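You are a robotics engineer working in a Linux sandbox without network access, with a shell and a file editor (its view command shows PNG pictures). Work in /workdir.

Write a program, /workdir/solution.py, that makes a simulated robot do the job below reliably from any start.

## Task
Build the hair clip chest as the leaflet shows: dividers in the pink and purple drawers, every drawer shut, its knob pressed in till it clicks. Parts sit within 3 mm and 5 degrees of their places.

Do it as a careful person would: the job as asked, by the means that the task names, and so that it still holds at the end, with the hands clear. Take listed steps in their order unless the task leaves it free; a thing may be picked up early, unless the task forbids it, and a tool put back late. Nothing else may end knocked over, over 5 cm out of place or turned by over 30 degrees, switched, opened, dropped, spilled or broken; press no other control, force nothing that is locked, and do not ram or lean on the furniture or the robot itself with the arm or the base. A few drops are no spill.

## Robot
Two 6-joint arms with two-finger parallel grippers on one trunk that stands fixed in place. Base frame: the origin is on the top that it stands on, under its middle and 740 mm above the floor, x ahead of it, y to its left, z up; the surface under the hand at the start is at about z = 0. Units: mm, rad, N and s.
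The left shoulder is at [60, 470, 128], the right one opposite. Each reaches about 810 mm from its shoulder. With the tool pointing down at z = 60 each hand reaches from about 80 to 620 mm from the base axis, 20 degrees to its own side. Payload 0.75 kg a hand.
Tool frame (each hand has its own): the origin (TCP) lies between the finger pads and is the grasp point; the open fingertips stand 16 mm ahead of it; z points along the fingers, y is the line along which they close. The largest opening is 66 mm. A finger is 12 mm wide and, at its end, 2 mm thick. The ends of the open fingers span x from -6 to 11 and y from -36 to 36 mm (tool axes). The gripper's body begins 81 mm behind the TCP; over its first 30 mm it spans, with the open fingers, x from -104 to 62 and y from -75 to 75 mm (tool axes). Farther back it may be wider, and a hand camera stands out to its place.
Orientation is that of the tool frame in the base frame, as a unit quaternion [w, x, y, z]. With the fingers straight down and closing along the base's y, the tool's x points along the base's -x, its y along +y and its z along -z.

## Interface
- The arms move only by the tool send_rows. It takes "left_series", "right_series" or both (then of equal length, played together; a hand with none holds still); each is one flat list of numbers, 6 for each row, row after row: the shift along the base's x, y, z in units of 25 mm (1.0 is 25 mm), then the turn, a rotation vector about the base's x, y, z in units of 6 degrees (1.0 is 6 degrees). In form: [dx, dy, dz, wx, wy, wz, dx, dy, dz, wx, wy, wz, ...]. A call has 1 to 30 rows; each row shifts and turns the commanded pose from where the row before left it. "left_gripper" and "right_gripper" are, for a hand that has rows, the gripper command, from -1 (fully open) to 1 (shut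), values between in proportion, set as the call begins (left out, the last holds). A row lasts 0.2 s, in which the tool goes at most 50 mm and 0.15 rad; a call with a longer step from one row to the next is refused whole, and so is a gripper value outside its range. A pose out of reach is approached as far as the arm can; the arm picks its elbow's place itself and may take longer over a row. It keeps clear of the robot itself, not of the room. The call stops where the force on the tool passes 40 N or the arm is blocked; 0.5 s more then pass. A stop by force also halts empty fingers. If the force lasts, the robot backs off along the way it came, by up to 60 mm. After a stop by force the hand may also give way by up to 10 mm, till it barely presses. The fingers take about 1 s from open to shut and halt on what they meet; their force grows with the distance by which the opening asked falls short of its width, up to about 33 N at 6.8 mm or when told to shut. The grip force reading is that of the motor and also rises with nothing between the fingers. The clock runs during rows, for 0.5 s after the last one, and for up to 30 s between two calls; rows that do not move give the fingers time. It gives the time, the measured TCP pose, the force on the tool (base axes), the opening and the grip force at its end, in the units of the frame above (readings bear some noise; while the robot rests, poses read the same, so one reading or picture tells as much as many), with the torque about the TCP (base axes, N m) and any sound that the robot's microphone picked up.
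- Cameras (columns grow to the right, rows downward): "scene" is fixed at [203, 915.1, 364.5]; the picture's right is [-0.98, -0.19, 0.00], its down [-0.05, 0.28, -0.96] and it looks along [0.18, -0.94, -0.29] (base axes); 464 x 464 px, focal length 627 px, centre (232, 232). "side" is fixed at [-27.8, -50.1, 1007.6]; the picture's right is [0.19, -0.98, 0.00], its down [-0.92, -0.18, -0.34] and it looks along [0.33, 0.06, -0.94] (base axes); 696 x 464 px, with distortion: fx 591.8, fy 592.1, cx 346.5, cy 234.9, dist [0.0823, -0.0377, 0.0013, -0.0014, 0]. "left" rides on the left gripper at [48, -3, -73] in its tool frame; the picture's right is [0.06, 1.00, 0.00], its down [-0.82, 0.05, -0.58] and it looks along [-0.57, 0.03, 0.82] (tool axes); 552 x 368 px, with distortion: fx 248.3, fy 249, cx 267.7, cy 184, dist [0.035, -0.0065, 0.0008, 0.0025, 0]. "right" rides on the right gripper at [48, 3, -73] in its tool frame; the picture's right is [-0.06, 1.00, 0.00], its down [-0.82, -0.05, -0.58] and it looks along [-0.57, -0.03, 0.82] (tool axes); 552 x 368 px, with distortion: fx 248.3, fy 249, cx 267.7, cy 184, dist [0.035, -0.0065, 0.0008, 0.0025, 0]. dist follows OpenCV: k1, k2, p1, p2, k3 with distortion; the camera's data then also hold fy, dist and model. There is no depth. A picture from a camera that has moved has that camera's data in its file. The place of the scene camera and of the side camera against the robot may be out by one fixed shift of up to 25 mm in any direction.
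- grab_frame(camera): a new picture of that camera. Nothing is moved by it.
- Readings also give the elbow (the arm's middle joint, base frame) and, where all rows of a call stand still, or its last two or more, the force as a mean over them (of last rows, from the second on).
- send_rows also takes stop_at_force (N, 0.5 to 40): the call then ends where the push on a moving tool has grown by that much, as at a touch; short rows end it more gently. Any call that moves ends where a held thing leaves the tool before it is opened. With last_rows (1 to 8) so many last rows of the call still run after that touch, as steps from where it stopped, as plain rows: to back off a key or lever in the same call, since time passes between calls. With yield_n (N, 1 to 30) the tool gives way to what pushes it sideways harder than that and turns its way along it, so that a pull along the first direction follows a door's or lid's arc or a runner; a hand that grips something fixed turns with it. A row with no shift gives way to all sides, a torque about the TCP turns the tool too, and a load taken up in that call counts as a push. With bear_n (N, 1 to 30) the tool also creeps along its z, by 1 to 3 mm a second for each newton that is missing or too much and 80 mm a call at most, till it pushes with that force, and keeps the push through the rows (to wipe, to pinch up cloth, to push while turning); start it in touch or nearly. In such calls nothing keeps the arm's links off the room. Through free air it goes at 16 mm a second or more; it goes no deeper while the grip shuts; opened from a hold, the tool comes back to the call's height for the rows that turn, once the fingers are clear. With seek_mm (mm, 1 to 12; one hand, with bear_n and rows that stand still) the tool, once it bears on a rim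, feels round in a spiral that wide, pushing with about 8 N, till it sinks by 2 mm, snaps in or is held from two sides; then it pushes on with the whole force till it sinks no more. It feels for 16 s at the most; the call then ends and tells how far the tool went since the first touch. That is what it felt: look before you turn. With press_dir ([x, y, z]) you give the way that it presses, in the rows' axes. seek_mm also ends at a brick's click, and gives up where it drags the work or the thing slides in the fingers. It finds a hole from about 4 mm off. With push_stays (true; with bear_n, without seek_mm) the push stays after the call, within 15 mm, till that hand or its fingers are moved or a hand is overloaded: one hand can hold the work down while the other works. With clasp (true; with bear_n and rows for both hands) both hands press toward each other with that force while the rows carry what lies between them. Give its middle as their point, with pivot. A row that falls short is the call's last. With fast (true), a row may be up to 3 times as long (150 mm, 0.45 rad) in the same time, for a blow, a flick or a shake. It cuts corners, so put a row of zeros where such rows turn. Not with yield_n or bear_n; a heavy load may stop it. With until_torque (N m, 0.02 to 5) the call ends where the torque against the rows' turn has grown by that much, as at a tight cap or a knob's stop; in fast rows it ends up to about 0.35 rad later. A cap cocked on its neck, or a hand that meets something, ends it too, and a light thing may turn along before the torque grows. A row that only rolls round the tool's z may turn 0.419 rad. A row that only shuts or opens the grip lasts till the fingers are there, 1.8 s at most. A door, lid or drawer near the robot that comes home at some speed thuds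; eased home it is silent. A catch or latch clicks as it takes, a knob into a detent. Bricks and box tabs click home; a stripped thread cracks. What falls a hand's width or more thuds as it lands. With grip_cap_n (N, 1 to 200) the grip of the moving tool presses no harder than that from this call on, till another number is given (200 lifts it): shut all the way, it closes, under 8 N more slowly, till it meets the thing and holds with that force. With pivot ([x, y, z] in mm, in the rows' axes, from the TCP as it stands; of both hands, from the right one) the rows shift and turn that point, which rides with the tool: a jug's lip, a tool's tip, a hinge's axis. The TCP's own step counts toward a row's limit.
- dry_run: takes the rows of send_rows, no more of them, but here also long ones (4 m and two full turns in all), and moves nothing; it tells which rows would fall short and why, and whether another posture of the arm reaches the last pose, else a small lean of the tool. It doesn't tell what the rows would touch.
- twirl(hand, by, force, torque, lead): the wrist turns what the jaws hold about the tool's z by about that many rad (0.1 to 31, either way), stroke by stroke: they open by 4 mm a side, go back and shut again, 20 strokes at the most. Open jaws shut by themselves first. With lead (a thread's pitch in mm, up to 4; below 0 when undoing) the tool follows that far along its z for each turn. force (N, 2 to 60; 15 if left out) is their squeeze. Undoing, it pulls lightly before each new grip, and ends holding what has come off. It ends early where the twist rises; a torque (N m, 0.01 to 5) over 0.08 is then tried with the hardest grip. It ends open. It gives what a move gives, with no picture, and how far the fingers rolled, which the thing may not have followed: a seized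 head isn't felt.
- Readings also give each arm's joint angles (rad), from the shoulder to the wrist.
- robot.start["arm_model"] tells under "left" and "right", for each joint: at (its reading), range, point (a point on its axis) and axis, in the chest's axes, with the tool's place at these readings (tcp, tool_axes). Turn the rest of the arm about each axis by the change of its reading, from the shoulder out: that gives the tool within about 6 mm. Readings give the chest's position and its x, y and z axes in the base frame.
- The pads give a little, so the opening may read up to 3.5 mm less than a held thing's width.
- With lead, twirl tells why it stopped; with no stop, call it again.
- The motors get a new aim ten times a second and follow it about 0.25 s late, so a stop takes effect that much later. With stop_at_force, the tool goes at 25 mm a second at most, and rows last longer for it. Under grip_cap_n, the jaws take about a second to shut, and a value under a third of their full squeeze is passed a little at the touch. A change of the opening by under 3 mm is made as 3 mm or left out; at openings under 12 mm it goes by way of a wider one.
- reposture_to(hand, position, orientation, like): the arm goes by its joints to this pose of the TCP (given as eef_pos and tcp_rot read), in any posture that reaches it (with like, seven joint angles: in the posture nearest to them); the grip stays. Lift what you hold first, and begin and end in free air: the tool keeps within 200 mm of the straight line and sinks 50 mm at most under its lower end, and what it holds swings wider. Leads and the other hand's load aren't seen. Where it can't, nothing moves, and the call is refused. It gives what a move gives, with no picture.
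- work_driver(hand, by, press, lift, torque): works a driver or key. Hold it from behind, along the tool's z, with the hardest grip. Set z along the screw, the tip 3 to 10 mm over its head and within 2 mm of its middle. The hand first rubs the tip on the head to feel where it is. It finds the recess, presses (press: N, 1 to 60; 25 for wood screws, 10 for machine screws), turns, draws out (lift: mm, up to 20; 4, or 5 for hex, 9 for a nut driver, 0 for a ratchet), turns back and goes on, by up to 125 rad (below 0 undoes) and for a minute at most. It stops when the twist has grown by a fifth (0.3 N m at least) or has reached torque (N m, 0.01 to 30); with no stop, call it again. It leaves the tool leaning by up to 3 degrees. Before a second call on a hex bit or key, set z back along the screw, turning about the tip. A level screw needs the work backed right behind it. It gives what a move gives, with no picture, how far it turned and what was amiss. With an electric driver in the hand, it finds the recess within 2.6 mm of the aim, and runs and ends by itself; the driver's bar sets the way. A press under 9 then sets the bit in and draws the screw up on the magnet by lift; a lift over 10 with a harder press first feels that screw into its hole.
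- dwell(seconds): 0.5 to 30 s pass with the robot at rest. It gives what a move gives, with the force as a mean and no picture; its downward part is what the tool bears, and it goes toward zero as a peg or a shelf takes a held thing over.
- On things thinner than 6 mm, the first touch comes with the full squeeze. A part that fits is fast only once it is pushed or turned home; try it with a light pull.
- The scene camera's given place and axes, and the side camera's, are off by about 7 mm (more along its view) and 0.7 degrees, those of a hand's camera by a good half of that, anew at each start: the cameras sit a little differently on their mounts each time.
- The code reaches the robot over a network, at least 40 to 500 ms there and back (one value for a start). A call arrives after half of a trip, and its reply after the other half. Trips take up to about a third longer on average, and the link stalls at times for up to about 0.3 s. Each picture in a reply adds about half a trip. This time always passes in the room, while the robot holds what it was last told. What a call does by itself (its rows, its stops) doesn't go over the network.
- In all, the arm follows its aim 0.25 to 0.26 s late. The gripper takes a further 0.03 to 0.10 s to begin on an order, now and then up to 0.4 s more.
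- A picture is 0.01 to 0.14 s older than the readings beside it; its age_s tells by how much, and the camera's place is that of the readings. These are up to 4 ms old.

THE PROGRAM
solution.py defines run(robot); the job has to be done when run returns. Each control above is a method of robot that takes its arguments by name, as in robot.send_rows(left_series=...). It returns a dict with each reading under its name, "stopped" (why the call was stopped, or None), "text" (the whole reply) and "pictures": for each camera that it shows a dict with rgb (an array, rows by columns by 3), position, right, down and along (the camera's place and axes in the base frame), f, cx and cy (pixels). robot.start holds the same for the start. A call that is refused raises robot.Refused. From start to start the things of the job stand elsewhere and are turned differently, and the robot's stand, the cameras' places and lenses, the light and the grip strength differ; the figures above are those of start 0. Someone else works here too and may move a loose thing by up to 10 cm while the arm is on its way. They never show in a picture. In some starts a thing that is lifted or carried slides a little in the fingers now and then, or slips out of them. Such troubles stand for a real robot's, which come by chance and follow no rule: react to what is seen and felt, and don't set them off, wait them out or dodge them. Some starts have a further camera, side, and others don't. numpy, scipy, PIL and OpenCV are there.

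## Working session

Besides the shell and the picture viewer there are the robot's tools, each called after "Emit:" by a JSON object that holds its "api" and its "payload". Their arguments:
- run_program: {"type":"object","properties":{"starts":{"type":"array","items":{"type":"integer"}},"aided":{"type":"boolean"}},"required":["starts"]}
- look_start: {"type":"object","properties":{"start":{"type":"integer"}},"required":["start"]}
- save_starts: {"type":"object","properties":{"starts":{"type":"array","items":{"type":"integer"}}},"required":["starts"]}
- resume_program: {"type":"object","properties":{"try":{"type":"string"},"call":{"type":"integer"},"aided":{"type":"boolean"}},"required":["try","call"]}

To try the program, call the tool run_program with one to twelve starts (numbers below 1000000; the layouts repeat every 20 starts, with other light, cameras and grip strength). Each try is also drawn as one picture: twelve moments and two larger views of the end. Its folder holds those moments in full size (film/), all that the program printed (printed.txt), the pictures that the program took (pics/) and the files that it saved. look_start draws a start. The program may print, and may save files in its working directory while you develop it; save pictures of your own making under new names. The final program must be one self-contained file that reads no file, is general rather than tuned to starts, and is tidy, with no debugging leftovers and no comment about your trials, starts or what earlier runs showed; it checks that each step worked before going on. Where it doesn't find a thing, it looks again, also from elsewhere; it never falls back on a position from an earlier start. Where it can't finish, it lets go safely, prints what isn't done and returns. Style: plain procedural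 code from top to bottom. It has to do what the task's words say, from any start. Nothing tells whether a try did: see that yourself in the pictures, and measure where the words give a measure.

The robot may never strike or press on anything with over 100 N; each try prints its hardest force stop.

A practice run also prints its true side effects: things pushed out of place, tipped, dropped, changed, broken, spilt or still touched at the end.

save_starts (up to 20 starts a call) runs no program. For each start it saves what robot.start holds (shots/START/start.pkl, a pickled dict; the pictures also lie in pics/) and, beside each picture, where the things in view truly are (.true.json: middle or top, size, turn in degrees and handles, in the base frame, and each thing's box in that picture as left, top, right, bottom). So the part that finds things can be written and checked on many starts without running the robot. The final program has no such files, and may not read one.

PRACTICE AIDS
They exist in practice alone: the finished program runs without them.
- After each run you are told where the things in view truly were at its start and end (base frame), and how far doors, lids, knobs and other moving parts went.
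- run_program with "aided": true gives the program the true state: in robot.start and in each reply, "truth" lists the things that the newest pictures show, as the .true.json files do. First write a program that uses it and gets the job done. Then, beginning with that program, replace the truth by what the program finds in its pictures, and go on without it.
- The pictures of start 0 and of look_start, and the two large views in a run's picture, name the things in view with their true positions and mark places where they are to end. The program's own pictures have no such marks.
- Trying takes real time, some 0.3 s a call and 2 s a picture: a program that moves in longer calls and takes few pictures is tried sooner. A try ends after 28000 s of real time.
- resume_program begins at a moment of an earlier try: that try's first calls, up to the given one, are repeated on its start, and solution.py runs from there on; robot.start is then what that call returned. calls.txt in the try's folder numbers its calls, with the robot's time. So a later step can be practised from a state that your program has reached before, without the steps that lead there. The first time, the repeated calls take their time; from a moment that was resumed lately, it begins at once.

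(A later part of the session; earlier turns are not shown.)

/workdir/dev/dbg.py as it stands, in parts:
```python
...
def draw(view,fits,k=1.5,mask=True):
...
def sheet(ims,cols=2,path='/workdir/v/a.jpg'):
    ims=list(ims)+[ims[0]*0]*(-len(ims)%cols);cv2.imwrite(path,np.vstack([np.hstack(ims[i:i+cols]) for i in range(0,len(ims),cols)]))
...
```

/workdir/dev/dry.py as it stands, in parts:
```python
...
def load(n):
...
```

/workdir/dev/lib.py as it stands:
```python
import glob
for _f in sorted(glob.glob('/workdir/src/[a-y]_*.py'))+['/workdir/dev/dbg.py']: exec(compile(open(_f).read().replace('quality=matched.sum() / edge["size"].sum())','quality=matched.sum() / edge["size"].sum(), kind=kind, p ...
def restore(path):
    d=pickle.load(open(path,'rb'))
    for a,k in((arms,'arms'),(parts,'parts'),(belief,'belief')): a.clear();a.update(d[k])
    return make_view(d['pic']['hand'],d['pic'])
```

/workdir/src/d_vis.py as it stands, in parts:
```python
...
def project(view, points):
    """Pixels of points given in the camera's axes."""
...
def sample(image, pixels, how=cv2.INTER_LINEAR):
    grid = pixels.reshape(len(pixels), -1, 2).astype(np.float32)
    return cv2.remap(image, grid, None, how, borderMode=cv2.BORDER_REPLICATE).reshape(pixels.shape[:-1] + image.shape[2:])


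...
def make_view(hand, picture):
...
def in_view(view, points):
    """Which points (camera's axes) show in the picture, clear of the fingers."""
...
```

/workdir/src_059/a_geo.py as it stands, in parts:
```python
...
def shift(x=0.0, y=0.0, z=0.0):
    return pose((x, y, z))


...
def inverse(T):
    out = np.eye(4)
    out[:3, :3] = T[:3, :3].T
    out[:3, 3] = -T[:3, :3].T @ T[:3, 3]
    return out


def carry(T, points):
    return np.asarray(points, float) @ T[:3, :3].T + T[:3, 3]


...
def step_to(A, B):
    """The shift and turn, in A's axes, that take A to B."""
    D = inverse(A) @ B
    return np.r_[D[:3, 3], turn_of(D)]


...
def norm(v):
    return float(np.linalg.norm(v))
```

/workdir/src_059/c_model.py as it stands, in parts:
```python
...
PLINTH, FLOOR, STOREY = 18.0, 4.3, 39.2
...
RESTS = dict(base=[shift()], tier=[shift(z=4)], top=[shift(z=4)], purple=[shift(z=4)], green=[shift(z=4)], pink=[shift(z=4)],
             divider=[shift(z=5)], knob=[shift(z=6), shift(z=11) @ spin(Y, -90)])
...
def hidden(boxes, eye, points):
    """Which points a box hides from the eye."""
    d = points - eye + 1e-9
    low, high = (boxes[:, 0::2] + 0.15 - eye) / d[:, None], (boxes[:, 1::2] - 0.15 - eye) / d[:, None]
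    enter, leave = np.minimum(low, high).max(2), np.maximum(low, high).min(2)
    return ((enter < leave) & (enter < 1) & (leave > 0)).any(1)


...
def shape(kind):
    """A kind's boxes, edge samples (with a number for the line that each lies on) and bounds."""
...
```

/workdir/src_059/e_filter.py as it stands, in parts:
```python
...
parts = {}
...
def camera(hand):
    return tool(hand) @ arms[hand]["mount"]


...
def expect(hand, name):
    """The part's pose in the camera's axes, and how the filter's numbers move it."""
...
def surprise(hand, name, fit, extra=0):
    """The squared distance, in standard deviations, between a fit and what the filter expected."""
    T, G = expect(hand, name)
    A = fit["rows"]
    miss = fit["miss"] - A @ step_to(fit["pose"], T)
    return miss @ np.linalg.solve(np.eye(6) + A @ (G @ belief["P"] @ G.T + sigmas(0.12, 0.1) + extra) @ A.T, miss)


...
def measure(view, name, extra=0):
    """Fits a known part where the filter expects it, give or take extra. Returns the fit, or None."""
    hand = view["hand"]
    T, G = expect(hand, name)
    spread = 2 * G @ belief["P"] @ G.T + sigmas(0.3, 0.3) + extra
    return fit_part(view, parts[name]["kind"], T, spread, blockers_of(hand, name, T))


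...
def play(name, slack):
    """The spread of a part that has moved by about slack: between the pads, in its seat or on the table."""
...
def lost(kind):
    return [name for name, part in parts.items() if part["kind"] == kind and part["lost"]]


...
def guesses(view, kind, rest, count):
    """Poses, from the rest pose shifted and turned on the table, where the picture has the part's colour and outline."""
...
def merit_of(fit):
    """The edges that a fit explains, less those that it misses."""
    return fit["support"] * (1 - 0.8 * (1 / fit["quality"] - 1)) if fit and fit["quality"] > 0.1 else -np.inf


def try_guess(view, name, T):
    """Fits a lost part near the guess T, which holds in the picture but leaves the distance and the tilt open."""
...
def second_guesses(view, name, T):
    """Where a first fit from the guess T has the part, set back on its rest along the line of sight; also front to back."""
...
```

```bash
cd /workdir; cat > dev/bt1.py <<'E'
exec(open('/workdir/dev/lib.py').read())
import sys,os
def strip(view,fit):
    ring=np.array([(x,y,PLINTH) for x in np.linspace(-73,73,21) for y in np.linspace(-54.5,54.5,15) if abs(x)>72 or abs(y)>54])
    ok=in_view(view,carry(fit['pose'],ring))&~hidden(shape('base')['boxes'],inverse(fit['pose'])[:3,3],ring)
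    if ok.sum()<3: return 0,np.nan,np.nan,np.nan
    px=project(view,carry(fit['pose'],ring[ok]))
    c=sample(view['chroma'],px);l=sample(view['smooth'],px).mean(-1)
    return ok.sum(),np.median(c[...,0]),np.median(c[...,1]),np.median(l)
runs=[r for r in sorted(glob.glob('/workdir/runs/0[3-6]*')) if os.path.basename(r)[:3] in('037','041','042','046','058','060')]
out=[]
for r in runs[int(sys.argv[1])::2]:
    for f in sorted(glob.glob(r+'/00[01][0-9].pkl'))[:4]:
        v=restore(f)
        for p in parts.values(): p['lost']=True
        res={}
        for kind in('base','tier'):
            name=lost(kind)[0]
            for g in guesses(v,kind,RESTS[kind][0],5):
                for T in second_guesses(v,name,g):
                    fit=try_guess(v,name,T)
                    if fit and in_view(v,carry(fit['pose'],shape(kind)['edges'][:,:3])).mean()>.7 and fit['quality']>.62:
                        p=(camera(v['hand'])@fit['pose'])[:3,3]
                        key=next((k for k in res if norm(np.array(k)-p[:2])<45),tuple(p[:2].round()))
                        e=res.setdefault(key,{})
                        if merit_of(fit)>e.get(kind,(-9,))[0]: e[kind]=(merit_of(fit),fit['quality'],p[2],strip(v,fit) if kind=='base' else None)
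        for k,e in res.items():
            out.append((os.path.basename(r),f[-8:-4],v['hand'],k,e))
pickle.dump(out,open('/workdir/dev/bt1_%s.pkl'%sys.argv[1],'wb'))
E
(OMP_NUM_THREADS=1 python3 dev/bt1.py 0 & OMP_NUM_THREADS=1 python3 dev/bt1.py 1; wait) 2>&1 | tail -5
cat > dev/bt2.py <<'E'
import pickle,numpy as np
o=sum((pickle.load(open('/workdir/dev/bt1_%d.pkl'%k,'rb')) for k in(0,1)),[])
B=[x for x in o if 'base' in x[4]]
for lab,sel in(('true base',lambda x:x[3][1]<100),('other',lambda x:x[3][1]>=100)):
    S=[x for x in B if sel(x)]
    F=np.array([x[4]['base'][3] for x in S]);d=np.array([x[4]['base'][0]-x[4].get('tier',(0,))[0] for x in S])
    print(lab,len(S),'n,u,v,l percentiles');print(np.nanpercentile(np.c_[F,d],[0,2,10,50,90,98,100],axis=0).round(2))
print([ (x[0],x[1],x[3],round(x[4]['base'][0]),round(x[4].get('tier',(0,))[0]),np.round(x[4]['base'][3],2).tolist()) for x in B if x[3][1]>=100 and x[4]['base'][0]>x[4].get('tier',(0,))[0]-5])
E
python3 dev/bt2.py
```

```text
true base 80 n,u,v,l percentiles
[[ 2.1000e+01  1.0000e-01 -1.0000e-02  7.0390e+01 -5.4320e+01]
 [ 2.3000e+01  1.0000e-01 -1.0000e-02  7.0910e+01 -2.4270e+01]
 [ 2.4000e+01  1.0000e-01 -1.0000e-02  8.4910e+01 -1.0580e+01]
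 [ 3.5000e+01  1.2000e-01 -1.0000e-02  9.9990e+01  3.0900e+00]
 [ 4.2000e+01  1.6000e-01  0.0000e+00  1.1449e+02  1.5330e+01]
 [ 4.3840e+01  3.7000e-01  3.0000e-02  1.2530e+02  5.9570e+01]
 [ 4.5000e+01  3.8000e-01  3.0000e-02  1.2801e+02  8.7860e+01]]
other 159 n,u,v,l percentiles
[[ 1.700e+01 -2.000e-02 -3.000e-02  5.382e+01 -4.527e+01]
 [ 2.000e+01 -1.000e-02 -3.000e-02  5.980e+01 -4.101e+01]
 [ 2.100e+01 -0.000e+00 -3.000e-02  6.584e+01 -3.581e+01]
 [ 2.800e+01  1.000e-02 -3.000e-02  7.670e+01 -2.298e+01]
 [ 3.600e+01  2.500e-01  0.000e+00  8.519e+01 -1.209e+01]
 [ 4.168e+01  5.700e-01  7.000e-02  9.155e+01  1.910e+00]
 [ 5.100e+01  6.000e-01  8.000e-02  9.859e+01  8.389e+01]]
[('037_start49', '0006', (np.float64(440.0), np.float64(387.0)), 111, 111, [24.0, 0.59, 0.08, 88.06]), ('042_start89', '0008', (np.float64(317.0), np.float64(404.0)), 83, 0, [18.0, -0.0, -0.03, 77.39]), ('060_start162', '0006', (np.float64(435.0), np.float64(413.0)), 101, 99, [20.0, 0.01, -0.03, 74.75]), ('060_start162', '0006', (np.float64(320.0), np.float64(403.0)), 123, 121, [21.0, -0.01, -0.03, 79.82]), ('041_start62', '0006', (np.float64(435.0), np.float64(415.0)), 74, 71, [36.0, 0.1, -0.01, 62.8]), ('041_start62', '0006', (np.float64(316.0), np.float64(403.0)), 114, 117, [21.0, 0.01, -0.03, 79.45]), ('046_start109', '0006', (np.float64(440.0), np.float64(388.0)), 96, 99, [24.0, 0.6, 0.07, 92.05]), ('058_start149', '0008', (np.float64(316.0), np.float64(405.0)), 84, 0, [17.0, -0.0, -0.03, 84.99])]
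```

```bash
cd /workdir; python3 - <<'E'
s=open('dev/bt1.py').read()
s=s.replace("return ok.sum(),np.median(c[...,0]),np.median(c[...,1]),np.median(l)","return c.reshape(-1,2),l.ravel()")
s=s.replace("if ok.sum()<3: return 0,np.nan,np.nan,np.nan","if ok.sum()<3: return None")
s=s.replace("strip(v,fit) if kind=='base' else None","strip(v,dict(pose=fit['pose']@shift(z=0 if kind=='base' else -PLINTH)))")
open('dev/bt1.py','w').write(s)
E
(OMP_NUM_THREADS=1 python3 dev/bt1.py 0 & OMP_NUM_THREADS=1 python3 dev/bt1.py 1; wait) 2>&1 | tail -5
cat > dev/bt2.py <<'E'
import pickle,numpy as np
np.set_printoptions(precision=2,suppress=True,linewidth=200)
o=sum((pickle.load(open('/workdir/dev/bt1_%d.pkl'%k,'rb')) for k in(0,1)),[])
for lo,hi in((.06,.24),(.07,.22),(.05,.22)):
  sh=lambda e:((e[0][:,0]>lo)&(e[0][:,0]<hi)).mean() if e else 0
  for kind in('base','tier'):
    for lab,sel in(('true base',lambda x:x[3][1]<100),('other',lambda x:x[3][1]>=100)):
        S=[x for x in o if sel(x) and kind in x[4]]
        F=np.array([sh(x[4][kind][3]) for x in S])
        print(lo,hi,kind,lab,len(S),np.percentile(F,[0,2,5,10,50,90,95,98,100]))
lo,hi=.06,.24
for x in o:
    for kind in x[4]:
        f=sh(x[4][kind][3])
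        if (x[3][1]<100)!=(f>.45): print(x[0],x[1],np.array(x[3]),kind,'%.0f q%.2f z%.0f'%x[4][kind][:3],'%.2f'%f,{k:round(e[0]) for k,e in x[4].items()})
E
python3 dev/bt2.py
```

```text
0.06 0.24 base true base 80 [0.   0.   0.   0.64 0.97 1.   1.   1.   1.  ]
0.06 0.24 base other 159 [0.   0.   0.   0.   0.06 0.46 0.56 0.98 1.  ]
0.06 0.24 tier true base 84 [0.   0.   0.05 0.63 0.97 1.   1.   1.   1.  ]
0.06 0.24 tier other 162 [0.   0.   0.   0.   0.05 0.44 0.61 0.97 1.  ]
0.07 0.22 base true base 80 [0.   0.   0.   0.61 0.96 1.   1.   1.   1.  ]
0.07 0.22 base other 159 [0.   0.   0.   0.   0.04 0.23 0.4  0.94 1.  ]
0.07 0.22 tier true base 84 [0.   0.   0.05 0.51 0.96 1.   1.   1.   1.  ]
0.07 0.22 tier other 162 [0.   0.   0.   0.   0.04 0.22 0.41 0.92 1.  ]
0.05 0.22 base true base 80 [0.   0.   0.   0.61 0.97 1.   1.   1.   1.  ]
0.05 0.22 base other 159 [0.   0.   0.   0.   0.09 0.39 0.51 0.94 1.  ]
0.05 0.22 tier true base 84 [0.   0.   0.05 0.51 0.97 1.   1.   1.   1.  ]
0.05 0.22 tier other 162 [0.   0.   0.   0.   0.08 0.36 0.46 0.92 1.  ]
037_start40 0006 [314. 384.] base 134 q0.80 z-14 0.52 {'base': 134, 'tier': 153}
037_start40 0006 [314. 384.] tier 153 q0.94 z4 0.52 {'base': 134, 'tier': 153}
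037_start40 0010 [409.  22.] base 124 q0.81 z3 0.00 {'base': 124, 'tier': 121}
037_start40 0010 [409.  22.] tier 121 q0.90 z21 0.00 {'base': 124, 'tier': 121}
041_start74 0006 [323. 356.] base 122 q0.80 z-19 0.49 {'base': 122, 'tier': 144}
041_start74 0006 [323. 356.] tier 144 q0.95 z-1 0.49 {'base': 122, 'tier': 144}
041_start74 0006 [442. 354.] base 82 q0.68 z-12 0.45 {'base': 82, 'tier': 104}
041_start74 0006 [442. 354.] tier 104 q0.88 z7 0.61 {'base': 82, 'tier': 104}
041_start74 0008 [301. 331.] base 106 q0.78 z-14 0.86 {'base': 106, 'tier': 127}
041_start74 0008 [301. 331.] tier 127 q0.90 z4 0.86 {'base': 106, 'tier': 127}
041_start74 0010 [299. 326.] base 76 q0.70 z-14 1.00 {'base': 76, 'tier': 117}
041_start74 0010 [299. 326.] tier 117 q0.92 z3 1.00 {'base': 76, 'tier': 117}
041_start74 0010 [362.  -3.] tier 119 q0.92 z19 0.00 {'tier': 119}
041_start78 0010 [353.   6.] base 80 q0.67 z1 0.00 {'base': 80}
058_start150 0008 [427. 291.] base 66 q0.69 z-12 0.51 {'base': 66, 'tier': 86}
037_start44 0006 [442. 377.] base 60 q0.63 z-15 0.54 {'base': 60, 'tier': 96}
037_start44 0006 [442. 377.] tier 96 q0.83 z3 0.54 {'base': 60, 'tier': 96}
037_start48 0006 [299. 387.] base 135 q0.79 z-12 0.86 {'base': 135, 'tier': 162}
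037_start48 0006 [299. 387.] tier 162 q0.95 z6 0.86 {'base': 135, 'tier': 162}
037_start48 0008 [314. 384.] base 89 q0.72 z-13 0.53 {'base': 89, 'tier': 128}
037_start48 0008 [314. 384.] tier 128 q0.94 z4 0.53 {'base': 89, 'tier': 128}
037_start48 0010 [425.  45.] base 120 q0.85 z0 0.00 {'base': 120, 'tier': 122}
037_start48 0010 [425.  45.] tier 122 q0.95 z18 0.00 {'base': 120, 'tier': 122}
037_start50 0006 [309. 273.] base 101 q0.76 z-11 0.63 {'base': 101, 'tier': 122}
037_start50 0006 [309. 273.] tier 122 q0.94 z7 0.63 {'base': 101, 'tier': 122}
037_start53 0006 [307. 388.] base 127 q0.81 z-15 1.00 {'base': 127, 'tier': 144}
037_start53 0006 [307. 388.] tier 144 q0.95 z3 1.00 {'base': 127, 'tier': 144}
037_start53 0006 [438. 392.] base 84 q0.71 z-16 1.00 {'base': 84, 'tier': 111}
037_start53 0006 [438. 392.] tier 111 q0.91 z2 1.00 {'base': 84, 'tier': 111}
037_start53 0008 [303. 385.] base 126 q0.79 z-14 1.00 {'base': 126, 'tier': 149}
037_start53 0008 [303. 385.] tier 149 q0.94 z4 1.00 {'base': 126, 'tier': 149}
037_start53 0010 [375.  14.] base 127 q0.87 z1 0.00 {'base': 127, 'tier': 113}
037_start53 0010 [375.  14.] tier 113 q0.88 z19 0.00 {'base': 127, 'tier': 113}
037_start53 0013 [380.  14.] base 135 q0.82 z1 0.00 {'base': 135, 'tier': 137}
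037_start53 0013 [380.  14.] tier 137 q0.91 z19 0.00 {'base': 135, 'tier': 137}
041_start68 0006 [431. 387.] base 74 q0.69 z-17 0.46 {'base': 74, 'tier': 109}
041_start68 0006 [431. 387.] tier 109 q0.91 z1 0.46 {'base': 74, 'tier': 109}
041_start75 0006 [441. 417.] base 72 q0.67 z-12 0.46 {'base': 72, 'tier': 112}
041_start75 0006 [441. 417.] tier 112 q0.91 z6 0.46 {'base': 72, 'tier': 112}
041_start75 0006 [310. 410.] base 123 q0.79 z-13 0.76 {'base': 123, 'tier': 147}
041_start75 0006 [310. 410.] tier 147 q0.95 z5 0.76 {'base': 123, 'tier': 147}
041_start75 0008 [297. 377.] base 120 q0.75 z-15 0.56 {'base': 120, 'tier': 165}
041_start75 0008 [297. 377.] tier 165 q0.96 z3 0.56 {'base': 120, 'tier': 165}
042_start90 0013 [491. -58.] tier 33 q0.68 z-92 0.41 {'tier': 33}
042_start93 0006 [438. 392.] base 65 q0.63 z-15 0.46 {'base': 65, 'tier': 85}
060_start164 0013 [403.  37.] tier 33 q0.63 z15 0.36 {'base': 75, 'tier': 33}
```

```bash
cd /workdir; cat > dev/bt3.py <<'E'
import pickle,numpy as np
np.set_printoptions(precision=1,suppress=True,linewidth=200)
o=sum((pickle.load(open('/workdir/dev/bt1_%d.pkl'%k,'rb')) for k in(0,1)),[])
first={}
for x in o: first[x[0]]=min(first.get(x[0],'9'),x[1])
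for kind in('base','tier'):
  for lab,sel in(('true base',lambda x:x[3][1]<100),('tier, first pic',lambda x:x[3][1]>=250 and x[1]==first[x[0]]),('tier, later',lambda x:x[3][1]>=250 and x[1]!=first[x[0]])):
    S=[x for x in o if sel(x) and kind in x[4] and x[4][kind][0]>50]
    z=np.sort([x[4][kind][2] for x in S])
    print(kind,'on',lab,len(S),z[:6],np.median(z).round(1),z[-8:])
S=[x for x in o if x[3][1]>=250 and x[1]==first[x[0]] and 'base' in x[4]]
print(sorted([(round(x[4]['base'][0]-x[4].get('tier',(0,))[0]),round(x[4]['base'][2]),x[0]) for x in S])[-12:])
E
python3 dev/bt3.py
```

```text
base on true base 80 [-30.3  -8.4  -6.8  -6.4  -5.9  -5.8] 0.4 [2.9 3.3 4.2 4.8 5.1 5.7 9.5 9.8]
base on tier, first pic 96 [-21.3 -20.7 -19.3 -18.5 -17.4 -16.7] -13.8 [-8.9 -8.5 -8.5 -8.3 -8.2 -7.7 -7.6 -7.5]
base on tier, later 63 [-17.4 -16.1 -16.  -15.9 -15.9 -15.8] -14.1 [-12.  -11.9 -11.8 -11.6 -11.3 -10.9  -6.6   0. ]
tier on true base 79 [ 5.4  9.6 11.5 11.5 11.9 12.1] 18.3 [20.7 21.1 21.5 22.1 22.7 23.  24.4 27.3]
tier on tier, first pic 98 [-3.3 -2.7 -1.4 -0.6  0.6  1.3] 4.1 [ 9.2  9.5  9.7  9.7  9.8 10.3 10.4 10.5]
tier on tier, later 63 [0.3 1.8 1.8 1.9 1.9 2.1] 3.6 [ 5.4  5.5  5.6  5.8  6.2  6.6  6.9 17.9]
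[(-13, -15, '042_start89'), (-12, -14, '037_start49'), (-12, -13, '046_start109'), (-12, -11, '042_start95'), (-11, -12, '042_start95'), (-9, -15, '058_start149'), (-3, -15, '046_start109'), (-3, -14, '041_start62'), (0, -15, '037_start49'), (1, -8, '060_start162'), (2, -13, '060_start162'), (3, -9, '041_start62')]
```

```bash
cd /workdir; cat > solution.py <<'E'
def run(robot):
    for k in ('right_eef_pos','right_tcp_rot','right_ft_force','right_width','right_joint angles'): print(k,robot.start[k])
    r=robot.grab_frame(camera='right')
    for t in r['truth']:
        if 'green' in t['name'] or 'tier' in t['name'] or 'base' in t['name']: print({k:v for k,v in t.items() if k not in('box','handles')})
E
```

```text
(no output)
```

Emit:
{"api": "resume_program", "payload": {"try": "059_start164", "call": 214, "aided": true}}

```text
start 164: the program ran to its end; ended at 527 s after 1 calls; force stops 0; side effects: dc drawer3 is still touched; picture: runs/061_start164/film.png
truly, at the start (base frame, mm): clip chest base middle [401.0, 36.0, 32.0], turned -166.0 degrees; chest tier middle [307.0, 385.0, 27.0], turned -90.0 degrees; chest tier middle [439.0, 385.0, 27.0], turned -90.0 degrees; chest top middle [454.0, 228.0, 22.0], turned -90.0 degrees; purple chest drawer middle [435.0, -258.0, 21.0], turned -88.0 degrees; white drawer divider middle [366.0, 283.0, 19.0], turned 0.0 degrees; purple chest drawer middle [313.0, -176.0, 21.0], turned -88.0 degrees; white drawer divider middle [366.0, 248.0, 19.0], turned 0.0 degrees; green chest drawer middle [318.0, -348.0, 21.0], turned -88.0 degrees; green chest drawer middle [432.0, -172.0, 21.0], turned -88.0 degrees; pink chest drawer middle [315.0, -262.0, 21.0], turned -88.0 degrees; white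 drawer divider middle [366.0, 213.0, 19.0], turned 0.0 degrees; pink chest drawer middle [438.0, -344.0, 21.0], turned -88.0 degrees; white drawer divider middle [366.0, 178.0, 19.0], turned 0.0 degrees; drawer knob middle [275.0, 270.0, 16.0], turned 90.0 degrees; drawer knob middle [275.0, 230.0, 16.0], turned 90.0 degrees
truly, at the end (base frame, mm): clip chest base middle [346.0, -2.0, 32.0], turned -90.0 degrees; chest tier middle [346.0, -2.0, 80.0], turned -91.0 degrees; chest tier middle [439.0, 386.0, 27.0], turned -90.0 degrees; chest top middle [454.0, 229.0, 22.0], turned -90.0 degrees; purple chest drawer middle [343.0, -34.0, 39.0], turned -90.0 degrees; white drawer divider middle [366.0, 284.0, 19.0], turned 0.0 degrees; purple chest drawer middle [344.0, 29.0, 39.0], turned -90.0 degrees; white drawer divider middle [366.0, 249.0, 19.0], turned 0.0 degrees; green chest drawer middle [318.0, -348.0, 21.0], turned -88.0 degrees; green chest drawer middle [250.0, 31.0, 78.0], turned -91.0 degrees; pink chest drawer middle [315.0, -262.0, 21.0], turned -88.0 degrees; white drawer divider middle [346.0, -34.0, 40.0], turned 89.0 degrees; pink chest drawer middle [438.0, -344.0, 21.0], turned -88.0 degrees; white drawer divider middle [347.0, 29.0, 40.0], turned 90.0 degrees; drawer knob middle [275.0, 271.0, 16.0], turned 90.0 degrees; drawer knob middle [275.0, 231.0, 16.0], turned 90.0 degrees
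right_eef_pos [218.9, 30.8, 91.3]
right_tcp_rot [0.101, 0.0, 0.995, -0.004]
right_ft_force [-1.3, 4.0, 0.5]
right_width 54.9
right_joint angles [1.339, 0.611, 0.0, 1.136, -0.202, 1.36, 1.377]
{'name': 'clip chest base', 'centre': [346.0, -2.0, 32.0], 'size': [156.0, 118.0, 63.0], 'yaw': -90.0, 'tilt': 0, 'foot_top_z': [0.0, 63.0]}
{'name': 'chest tier', 'centre': [346.0, -2.0, 80.0], 'size': [136.0, 100.0, 45.0], 'yaw': -91.0, 'tilt': 0, 'foot_top_z': [57.0, 102.0]}
{'name': 'chest tier', 'centre': [439.0, 386.0, 27.0], 'size': [136.0, 100.0, 45.0], 'yaw': -90.0, 'tilt': 0, 'foot_top_z': [4.0, 49.0]}
{'name': 'green chest drawer', 'centre': [318.0, -348.0, 21.0], 'size': [56.0, 34.0, 94.0], 'yaw': -88.0, 'tilt': 90, 'foot_top_z': [4.0, 38.0]}
{'name': 'green chest drawer', 'centre': [250.0, 31.0, 78.0], 'size': [56.0, 34.0, 94.0], 'yaw': -91.0, 'tilt': 86, 'foot_top_z': [58.0, 98.0]}
```

```bash
cd /workdir; cat > dev/g1.py <<'E'
exec(open('/workdir/dev/lib.py').read())
ims=[]
def load(n): return cv2.imread(glob.glob('/workdir/runs/059_start164/pics/%03d_*.png'%n)[0])[:,:,::-1].copy()
for n in (None,247,249,255,270,284):
    v=restore('/workdir/runs/060_start164/0208.pkl')
    if n: 
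        d=pickle.load(open('/workdir/runs/060_start164/0208.pkl','rb'))['pic'];d['rgb']=load(n);v=make_view('right',d)
    F=[]
    for s in (0,3,9):
        f=measure(v,'green 2',play('green 2',s));F.append(f)
        print(n,s,'q%.2f n%d chi%.0f'%(f['quality'],f['support'],surprise('right','green 2',f)),step_to(expect('right','green 2')[0],f['pose'])*[1,1,1,57,57,57])
    if n in(None,247,270,284): ims.append(draw(v,F[:1],3)[200:900,380:1250])
sheet(ims)
E
python3 dev/g1.py
```

```text
None 0 q0.64 n138 chi0 [ 0.23  0.77  0.06  0.25 -0.21 -0.12]
None 3 q0.65 n138 chi0 [ 0.23  0.78  0.05  0.25 -0.22 -0.12]
None 9 q0.65 n138 chi0 [ 0.23  0.77  0.05  0.25 -0.22 -0.13]
247 0 q0.64 n136 chi2 [ 0.06  0.34 -1.39 -1.95 -0.03  0.08]
247 3 q0.64 n136 chi2 [ 0.06  0.33 -1.39 -1.96 -0.03  0.08]
247 9 q0.64 n136 chi2 [ 0.06  0.34 -1.39 -1.95 -0.03  0.08]
249 0 q0.66 n140 chi2 [ 0.05  0.39 -1.37 -1.93 -0.07  0.07]
249 3 q0.66 n140 chi2 [ 0.05  0.39 -1.37 -1.93 -0.07  0.07]
249 9 q0.66 n140 chi2 [ 0.05  0.39 -1.37 -1.93 -0.07  0.07]
255 0 q0.62 n129 chi9 [ 0.09 -0.88 -3.57 -5.22 -0.02  0.05]
255 3 q0.62 n129 chi9 [ 0.09 -0.87 -3.57 -5.22 -0.02  0.05]
255 9 q0.62 n129 chi9 [ 0.09 -0.88 -3.56 -5.22 -0.02  0.05]
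270 0 q0.62 n130 chi9 [ 0.1  -0.92 -3.58 -5.27 -0.04  0.06]
270 3 q0.62 n130 chi9 [ 0.09 -0.92 -3.58 -5.27 -0.03  0.07]
270 9 q0.62 n130 chi9 [ 0.09 -0.91 -3.58 -5.27 -0.03  0.07]
284 0 q0.64 n134 chi6 [ 0.23 -0.52 -2.89 -4.09 -0.1  -0.15]
284 3 q0.64 n134 chi6 [ 0.24 -0.52 -2.89 -4.09 -0.11 -0.16]
284 9 q0.64 n134 chi6 [ 0.24 -0.52 -2.89 -4.09 -0.1  -0.16]
```

View /workdir/v/a.jpg

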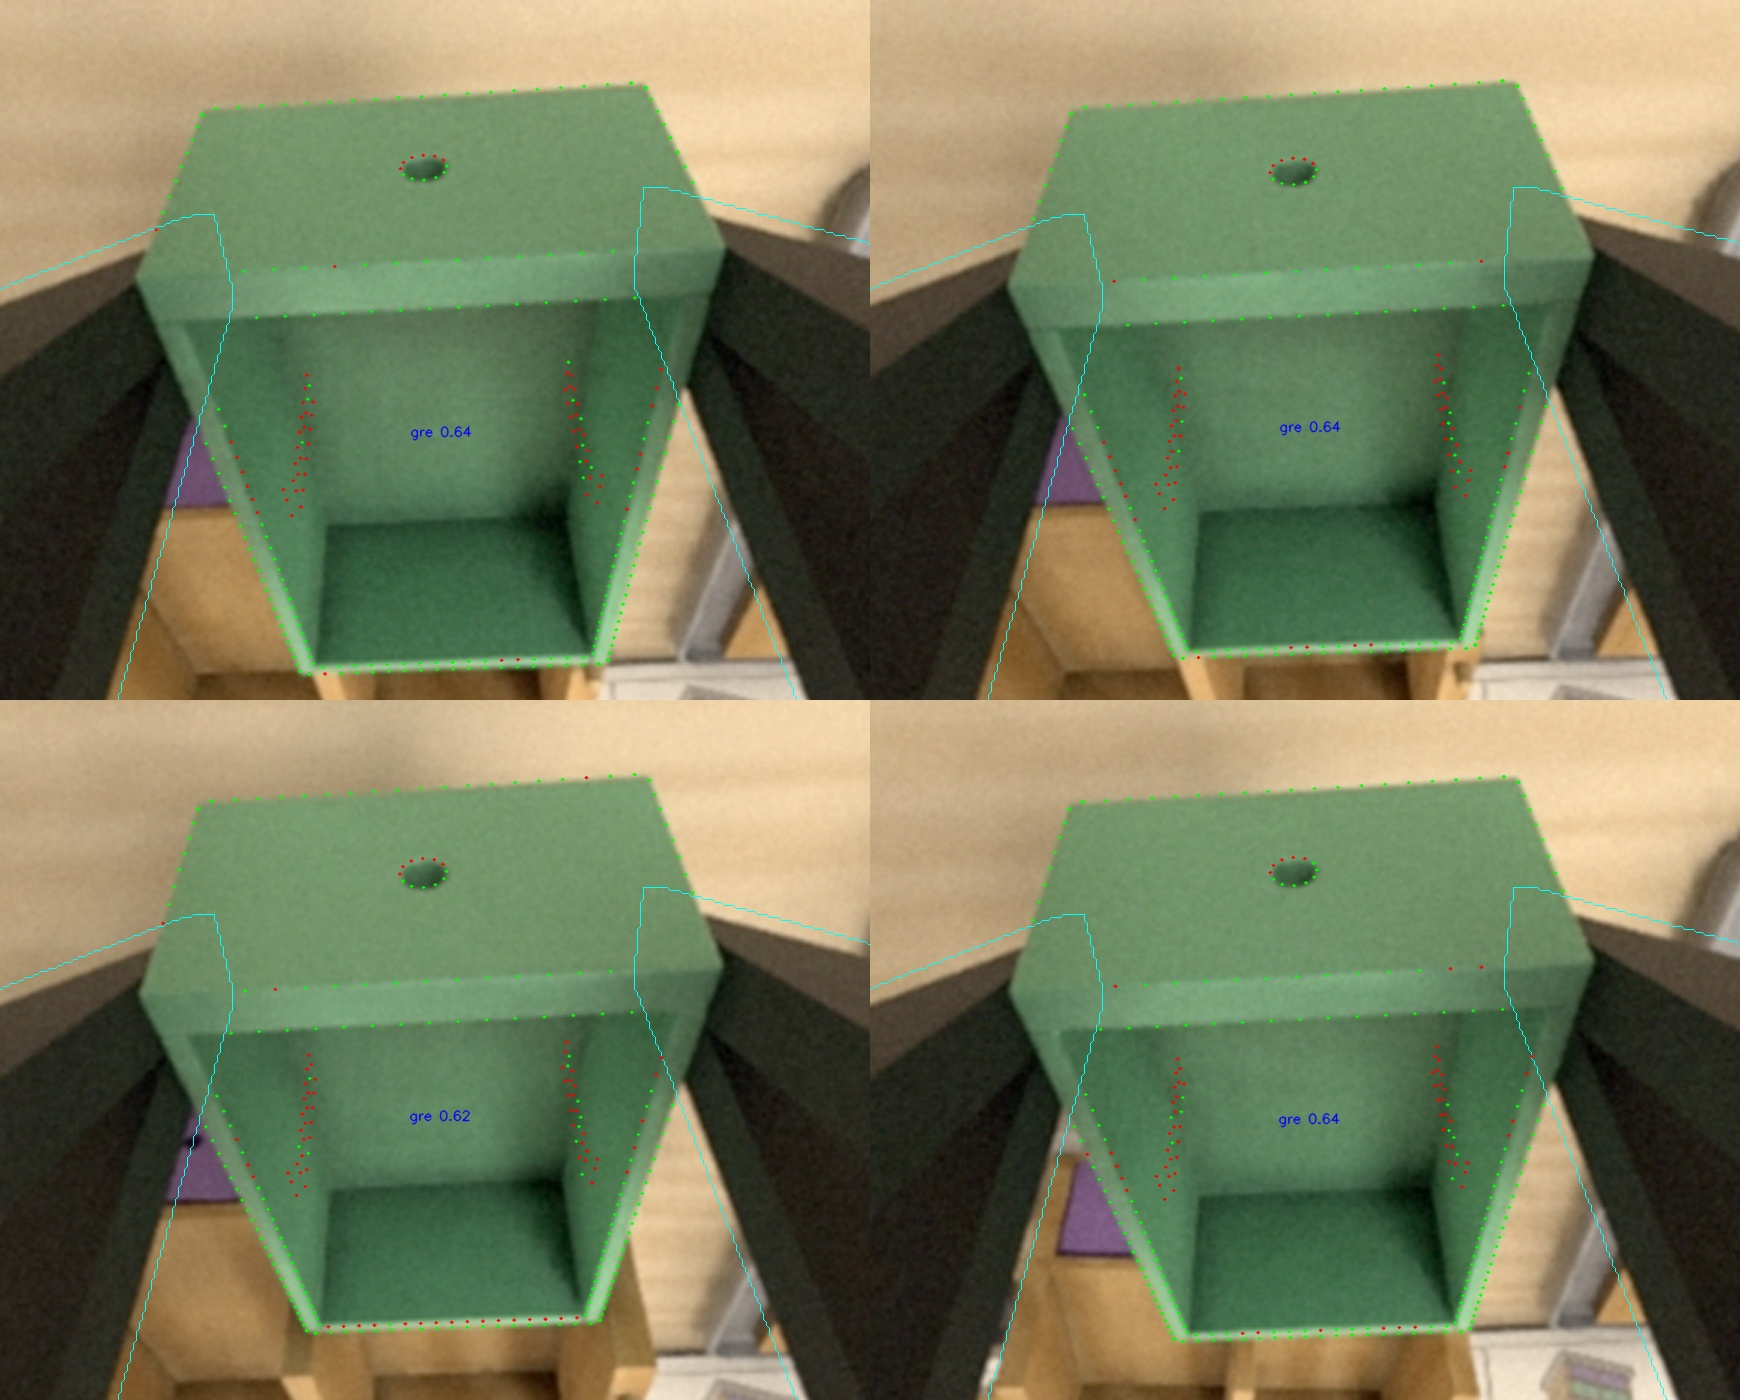

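```bash
cd /workdir; cat > dev/g2.py <<'E'
import glob,re,pickle,collections,numpy as np,os
np.set_printoptions(precision=2,suppress=True,linewidth=200)
Q=collections.defaultdict(list);miss=[]
for r in sorted(glob.glob('/workdir/runs/04[126]_*')+glob.glob('/workdir/runs/058_*')):
    if not os.path.exists(r+'/out.txt'): continue
    fits=collections.defaultdict(list)
    for l in open(r+'/out.txt'):
        m=re.match(r'\s+\[(\d+) (\w)\] (.+?) s(-?\d+) (?:none|q([\d.]+) n(\d+) chi(\d+))',l)
        if m: fits[int(m[1]),m[2],m[3]].append((float(m[5] or 0),int(m[7] or 0)))
    cache={}
    for (n,h,name),F in fits.items():
        f='%s/%04d.pkl'%(r,n)
        if not os.path.exists(f): continue
        if n not in cache: cache={n:pickle.load(open(f,'rb'))['parts']}
        p=cache[n][name]
        state='held' if p['hand'] else 'built' if p['built'] else 'loose'
        q=max(F)[0]
        Q[p['kind'],state,h].append(q)
        if state=='held' and p['kind'] not in('knob',) and max(F)[1]>30 and q<.7: miss.append((r[-12:],n,name,max(F)))
for k in sorted(Q): print(k,len(Q[k]),np.percentile(Q[k],[0,1,5,25,50,90]))
print(miss)
E
python3 dev/g2.py
```

```text
('base', 'built', 'l') 722 [0.58 0.69 0.75 0.81 0.84 0.89]
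('base', 'built', 'r') 556 [0.54 0.58 0.64 0.78 0.85 0.91]
('base', 'loose', 'l') 212 [0.15 0.3  0.67 0.78 0.82 0.89]
('base', 'loose', 'r') 109 [0.59 0.63 0.7  0.77 0.82 0.89]
('divider', 'built', 'l') 172 [0.49 0.69 0.71 0.84 0.93 0.96]
('divider', 'held', 'l') 790 [0.58 0.69 0.74 0.85 0.9  0.95]
('divider', 'loose', 'l') 921 [0.46 0.67 0.83 0.91 0.93 0.97]
('divider', 'loose', 'r') 1 [0.89 0.89 0.89 0.89 0.89 0.89]
('green', 'built', 'l') 161 [0.65 0.7  0.8  0.84 0.88 0.92]
('green', 'built', 'r') 168 [0.63 0.65 0.67 0.72 0.76 0.81]
('green', 'held', 'r') 173 [0.62 0.63 0.65 0.67 0.7  0.73]
('green', 'loose', 'r') 474 [0.16 0.22 0.67 0.78 0.84 0.91]
('knob', 'built', 'l') 237 [0.46 0.49 0.6  0.66 0.77 0.94]
('knob', 'held', 'l') 481 [0.32 0.39 0.5  0.64 0.71 0.88]
('knob', 'loose', 'l') 1608 [0.53 0.71 0.77 0.86 0.9  0.95]
('pink', 'built', 'l') 640 [0.19 0.42 0.73 0.78 0.81 0.9 ]
('pink', 'built', 'r') 168 [0.69 0.71 0.74 0.81 0.85 0.88]
('pink', 'held', 'r') 172 [0.63 0.65 0.68 0.74 0.81 0.84]
('pink', 'loose', 'r') 478 [0.11 0.25 0.75 0.83 0.89 0.94]
('purple', 'built', 'l') 642 [0.44 0.64 0.73 0.77 0.81 0.88]
('purple', 'built', 'r') 168 [0.76 0.78 0.79 0.82 0.84 0.87]
('purple', 'held', 'r') 171 [0.73 0.74 0.78 0.81 0.82 0.84]
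('purple', 'loose', 'l') 36 [0.73 0.74 0.78 0.81 0.85 0.89]
('purple', 'loose', 'r') 477 [0.17 0.68 0.76 0.85 0.89 0.94]
('tier', 'built', 'l') 958 [0.23 0.67 0.75 0.8  0.84 0.9 ]
('tier', 'built', 'r') 1195 [0.55 0.6  0.65 0.73 0.79 0.86]
('tier', 'held', 'l') 86 [0.61 0.65 0.73 0.78 0.81 0.87]
('tier', 'held', 'r') 264 [0.6  0.64 0.67 0.72 0.75 0.8 ]
('tier', 'loose', 'l') 459 [0.71 0.77 0.81 0.86 0.9  0.93]
('tier', 'loose', 'r') 1 [0.86 0.86 0.86 0.86 0.86 0.86]
('top', 'built', 'r') 91 [0.64 0.65 0.7  0.78 0.84 0.92]
('top', 'held', 'l') 40 [0.87 0.88 0.91 0.95 0.97 0.98]
('top', 'held', 'r') 130 [0.59 0.61 0.67 0.74 0.79 0.85]
('top', 'loose', 'l') 216 [0.64 0.67 0.71 0.93 0.96 0.98]
[('/042_start90', 223, 'tier 1', (0.69, 244)), ('/042_start90', 334, 'tier 2', (0.66, 89)), ('/042_start97', 463, 'top', (0.65, 53)), ('046_start112', 491, 'top', (0.59, 39)), ('058_start144', 224, 'tier 1', (0.69, 34))]
```

```bash
cd /workdir; sed -n 92,112p src/g_steps.py; sed -n 203,228p src/e_filter.py; sed -n 350,375p src/e_filter.py; sed -n 412,435p src/f_hands.py
```

```text
def put_drawer(robot, colour, storey, side):
    """Slides a drawer in as far as the fingers let it go."""
    hand, rear = "right", (0, 47, 10)

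    def at(out, up=0.0):
        return where(storey) @ drawer_place(storey, side) @ shift(0, -out, up)

    name = fetch(robot, hand, colour, at(110), at(30))
    travel(robot, hand, holding(name, at(125, 20)))
    must_see(robot, hand, name, storey)
    arms[hand]["way_out"] = [holding(name, at(105, 3))]
    move(robot, hand, holding(name, at(105, 3)), holding(name, at(99, 2.5)), pace=8)
    work_in(robot, hand, name, lambda: at(95, 2.5), Y, [storey, name], point=rear)
    press(robot, hand, *[holding(name, at(out, up)) for out, up in ((90, 2.5), (80, 2), (30, 2), (28, -0.5))], pace=5)
    log('  slid', offset(name, at(28), rear), turn_of(inverse(at(0)) @ where(name)) * 57.3)
    out = -offset(name, at(0))[1]
    if out > 38:
        raise Trouble(name + " sticks")
    set_grip(robot, hand, 66)
    attach(name, storey, drawer_place(storey, side) @ shift(y=-out), sigmas(np.array([0.4, 2, 0.3]), 0.4))
    """Measures a part and corrects the filter, allowing that it moved if it must have. Tells whether it showed."""
    hand, part = view["hand"], parts[name]
    slides = part["built"] and part["kind"] in DRAWERS
    own = sigmas(0.35, 0.3) + play(name, 10 * slides)
    best, merit = None, GOOD_FIT[part["kind"]] - 0.08 * part["built"]
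    for slack in slacks:
        fit = measure(view, name, play(name, slack))
        note(view, name, slack, fit)
        shows = fit and fit["support"] > (3 if part["kind"] == "knob" else 8)
        if shows and surprise(hand, name, fit, own + play(name, slack + 1)) < 30:
            doubt = (0.2 if part["built"] else 0.12) * (surprise(hand, name, fit, own) > 30)
            if fit["quality"] - doubt > merit:
                best, merit = fit, fit["quality"] - doubt
        if merit > GOOD_FIT[part["kind"]] + 0.1 and (slack or not slides):
            break
    if best and surprise(hand, name, best) > 22:
        loosen([name], sigmas(0.35, 0.3))
        slack = next((slack for slack in (0.5, 1, 2, 4, 8) if surprise(hand, name, best, play(name, slack)) < 15), 16)
        loosen(moves_with(name), play(name, 2 * slack))
        log('    moved', name, slack)
    if best:
        absorb(hand, name, best)
    return best is not None


# ---------------------------------------------------------------- finding parts
    """Enters the lost parts of these kinds, which share a colour, that the picture shows well."""
    hand, tries = view["hand"], []
    for kind in kinds:
        missing = lost(kind)
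        for rest in RESTS[kind] + TIPPED_RESTS * (kind in DRAWERS and kind in maybe_tipped) if missing else []:
            first = guesses(view, kind, rest, len(missing) + 2 + 2 * (kind in ("base", "top", "divider")))
            for T in [T for guess in first for T in second_guesses(view, missing[0], guess)]:
                fit = try_guess(view, missing[0], T)
                whole = fit and in_view(view, carry(fit["pose"], shape(kind)["edges"][:, :3])).mean() > 0.7
                if whole and fit["quality"] > (0.78 if kind == "divider" else 0.62):
                    tries.append((merit_of(fit), kind, T, fit, parts[missing[0]]["racked"]))
    for merit, kind, T, fit, racked in sorted(tries, key=lambda entry: -entry[0]):
        middle = np.mean(bounds(kind, camera(hand) @ fit["pose"]), axis=0)
        if lost(kind) and merit > 2 and not taken(camera(hand)[:3, 3], np.r_[middle[:2], min(middle[2], 30)]):
            name = lost(kind)[0]
            height = 0.5 if kind == "base" else 3 if parts["base"]["built"] and not racked else 1.5
            spread = sigmas(np.array([40, 40, height]), np.array([0.2, 0.2, 30])) + ASKEW * (kind in maybe_tipped)
            put(name, T, upright(T, spread))
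            # While the arms are still being measured, a very clear drawer overrules what was found before.
            if kind in DRAWERS and fit["quality"] > 0.85 and not parts["base"]["built"] and surprise(hand, name, fit) > 30:
                distrust(hand, 0.03)
            parts[name].update(racked=racked, lost=surprise(hand, name, fit) > 30)
            note(view, name, -1, fit)
            if not parts[name]["lost"]:
                absorb(hand, name, fit)



def work_in(robot, hand, name, at, way, watch, eye=None, point=(0, 0, 0), push=5.5, depth=2.2, force=0):
    """Pushes the held part into its seat, at least by the depth; at() is its pose at the mouth.

    Before each push the camera of the hand named eye measures the parts to watch.
    """
    for side_step in SIDE_STEPS:
        sight_all(robot, eye or hand, *watch)
        along, load = line_up(robot, hand, name, at(), way, side_step, point), force * at()[:3, :3] @ way
        press(robot, hand, tool(hand), along(push))
        log('  pressed', offset(name, at(), point))
        if force:
            bear(robot, hand, arms[hand]["q"], 0 * load, load)
            log('  borne', offset(name, at(), point))
        if offset(name, at(), point) @ way > depth:
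            return
        if force:
            bear(robot, hand, arms[hand]["q"], load, 0 * load)
        press(robot, hand, tool(hand), along(-4), pace=3)
    raise Trouble(name + " does not go in")


def set_down(robot, hand):
```

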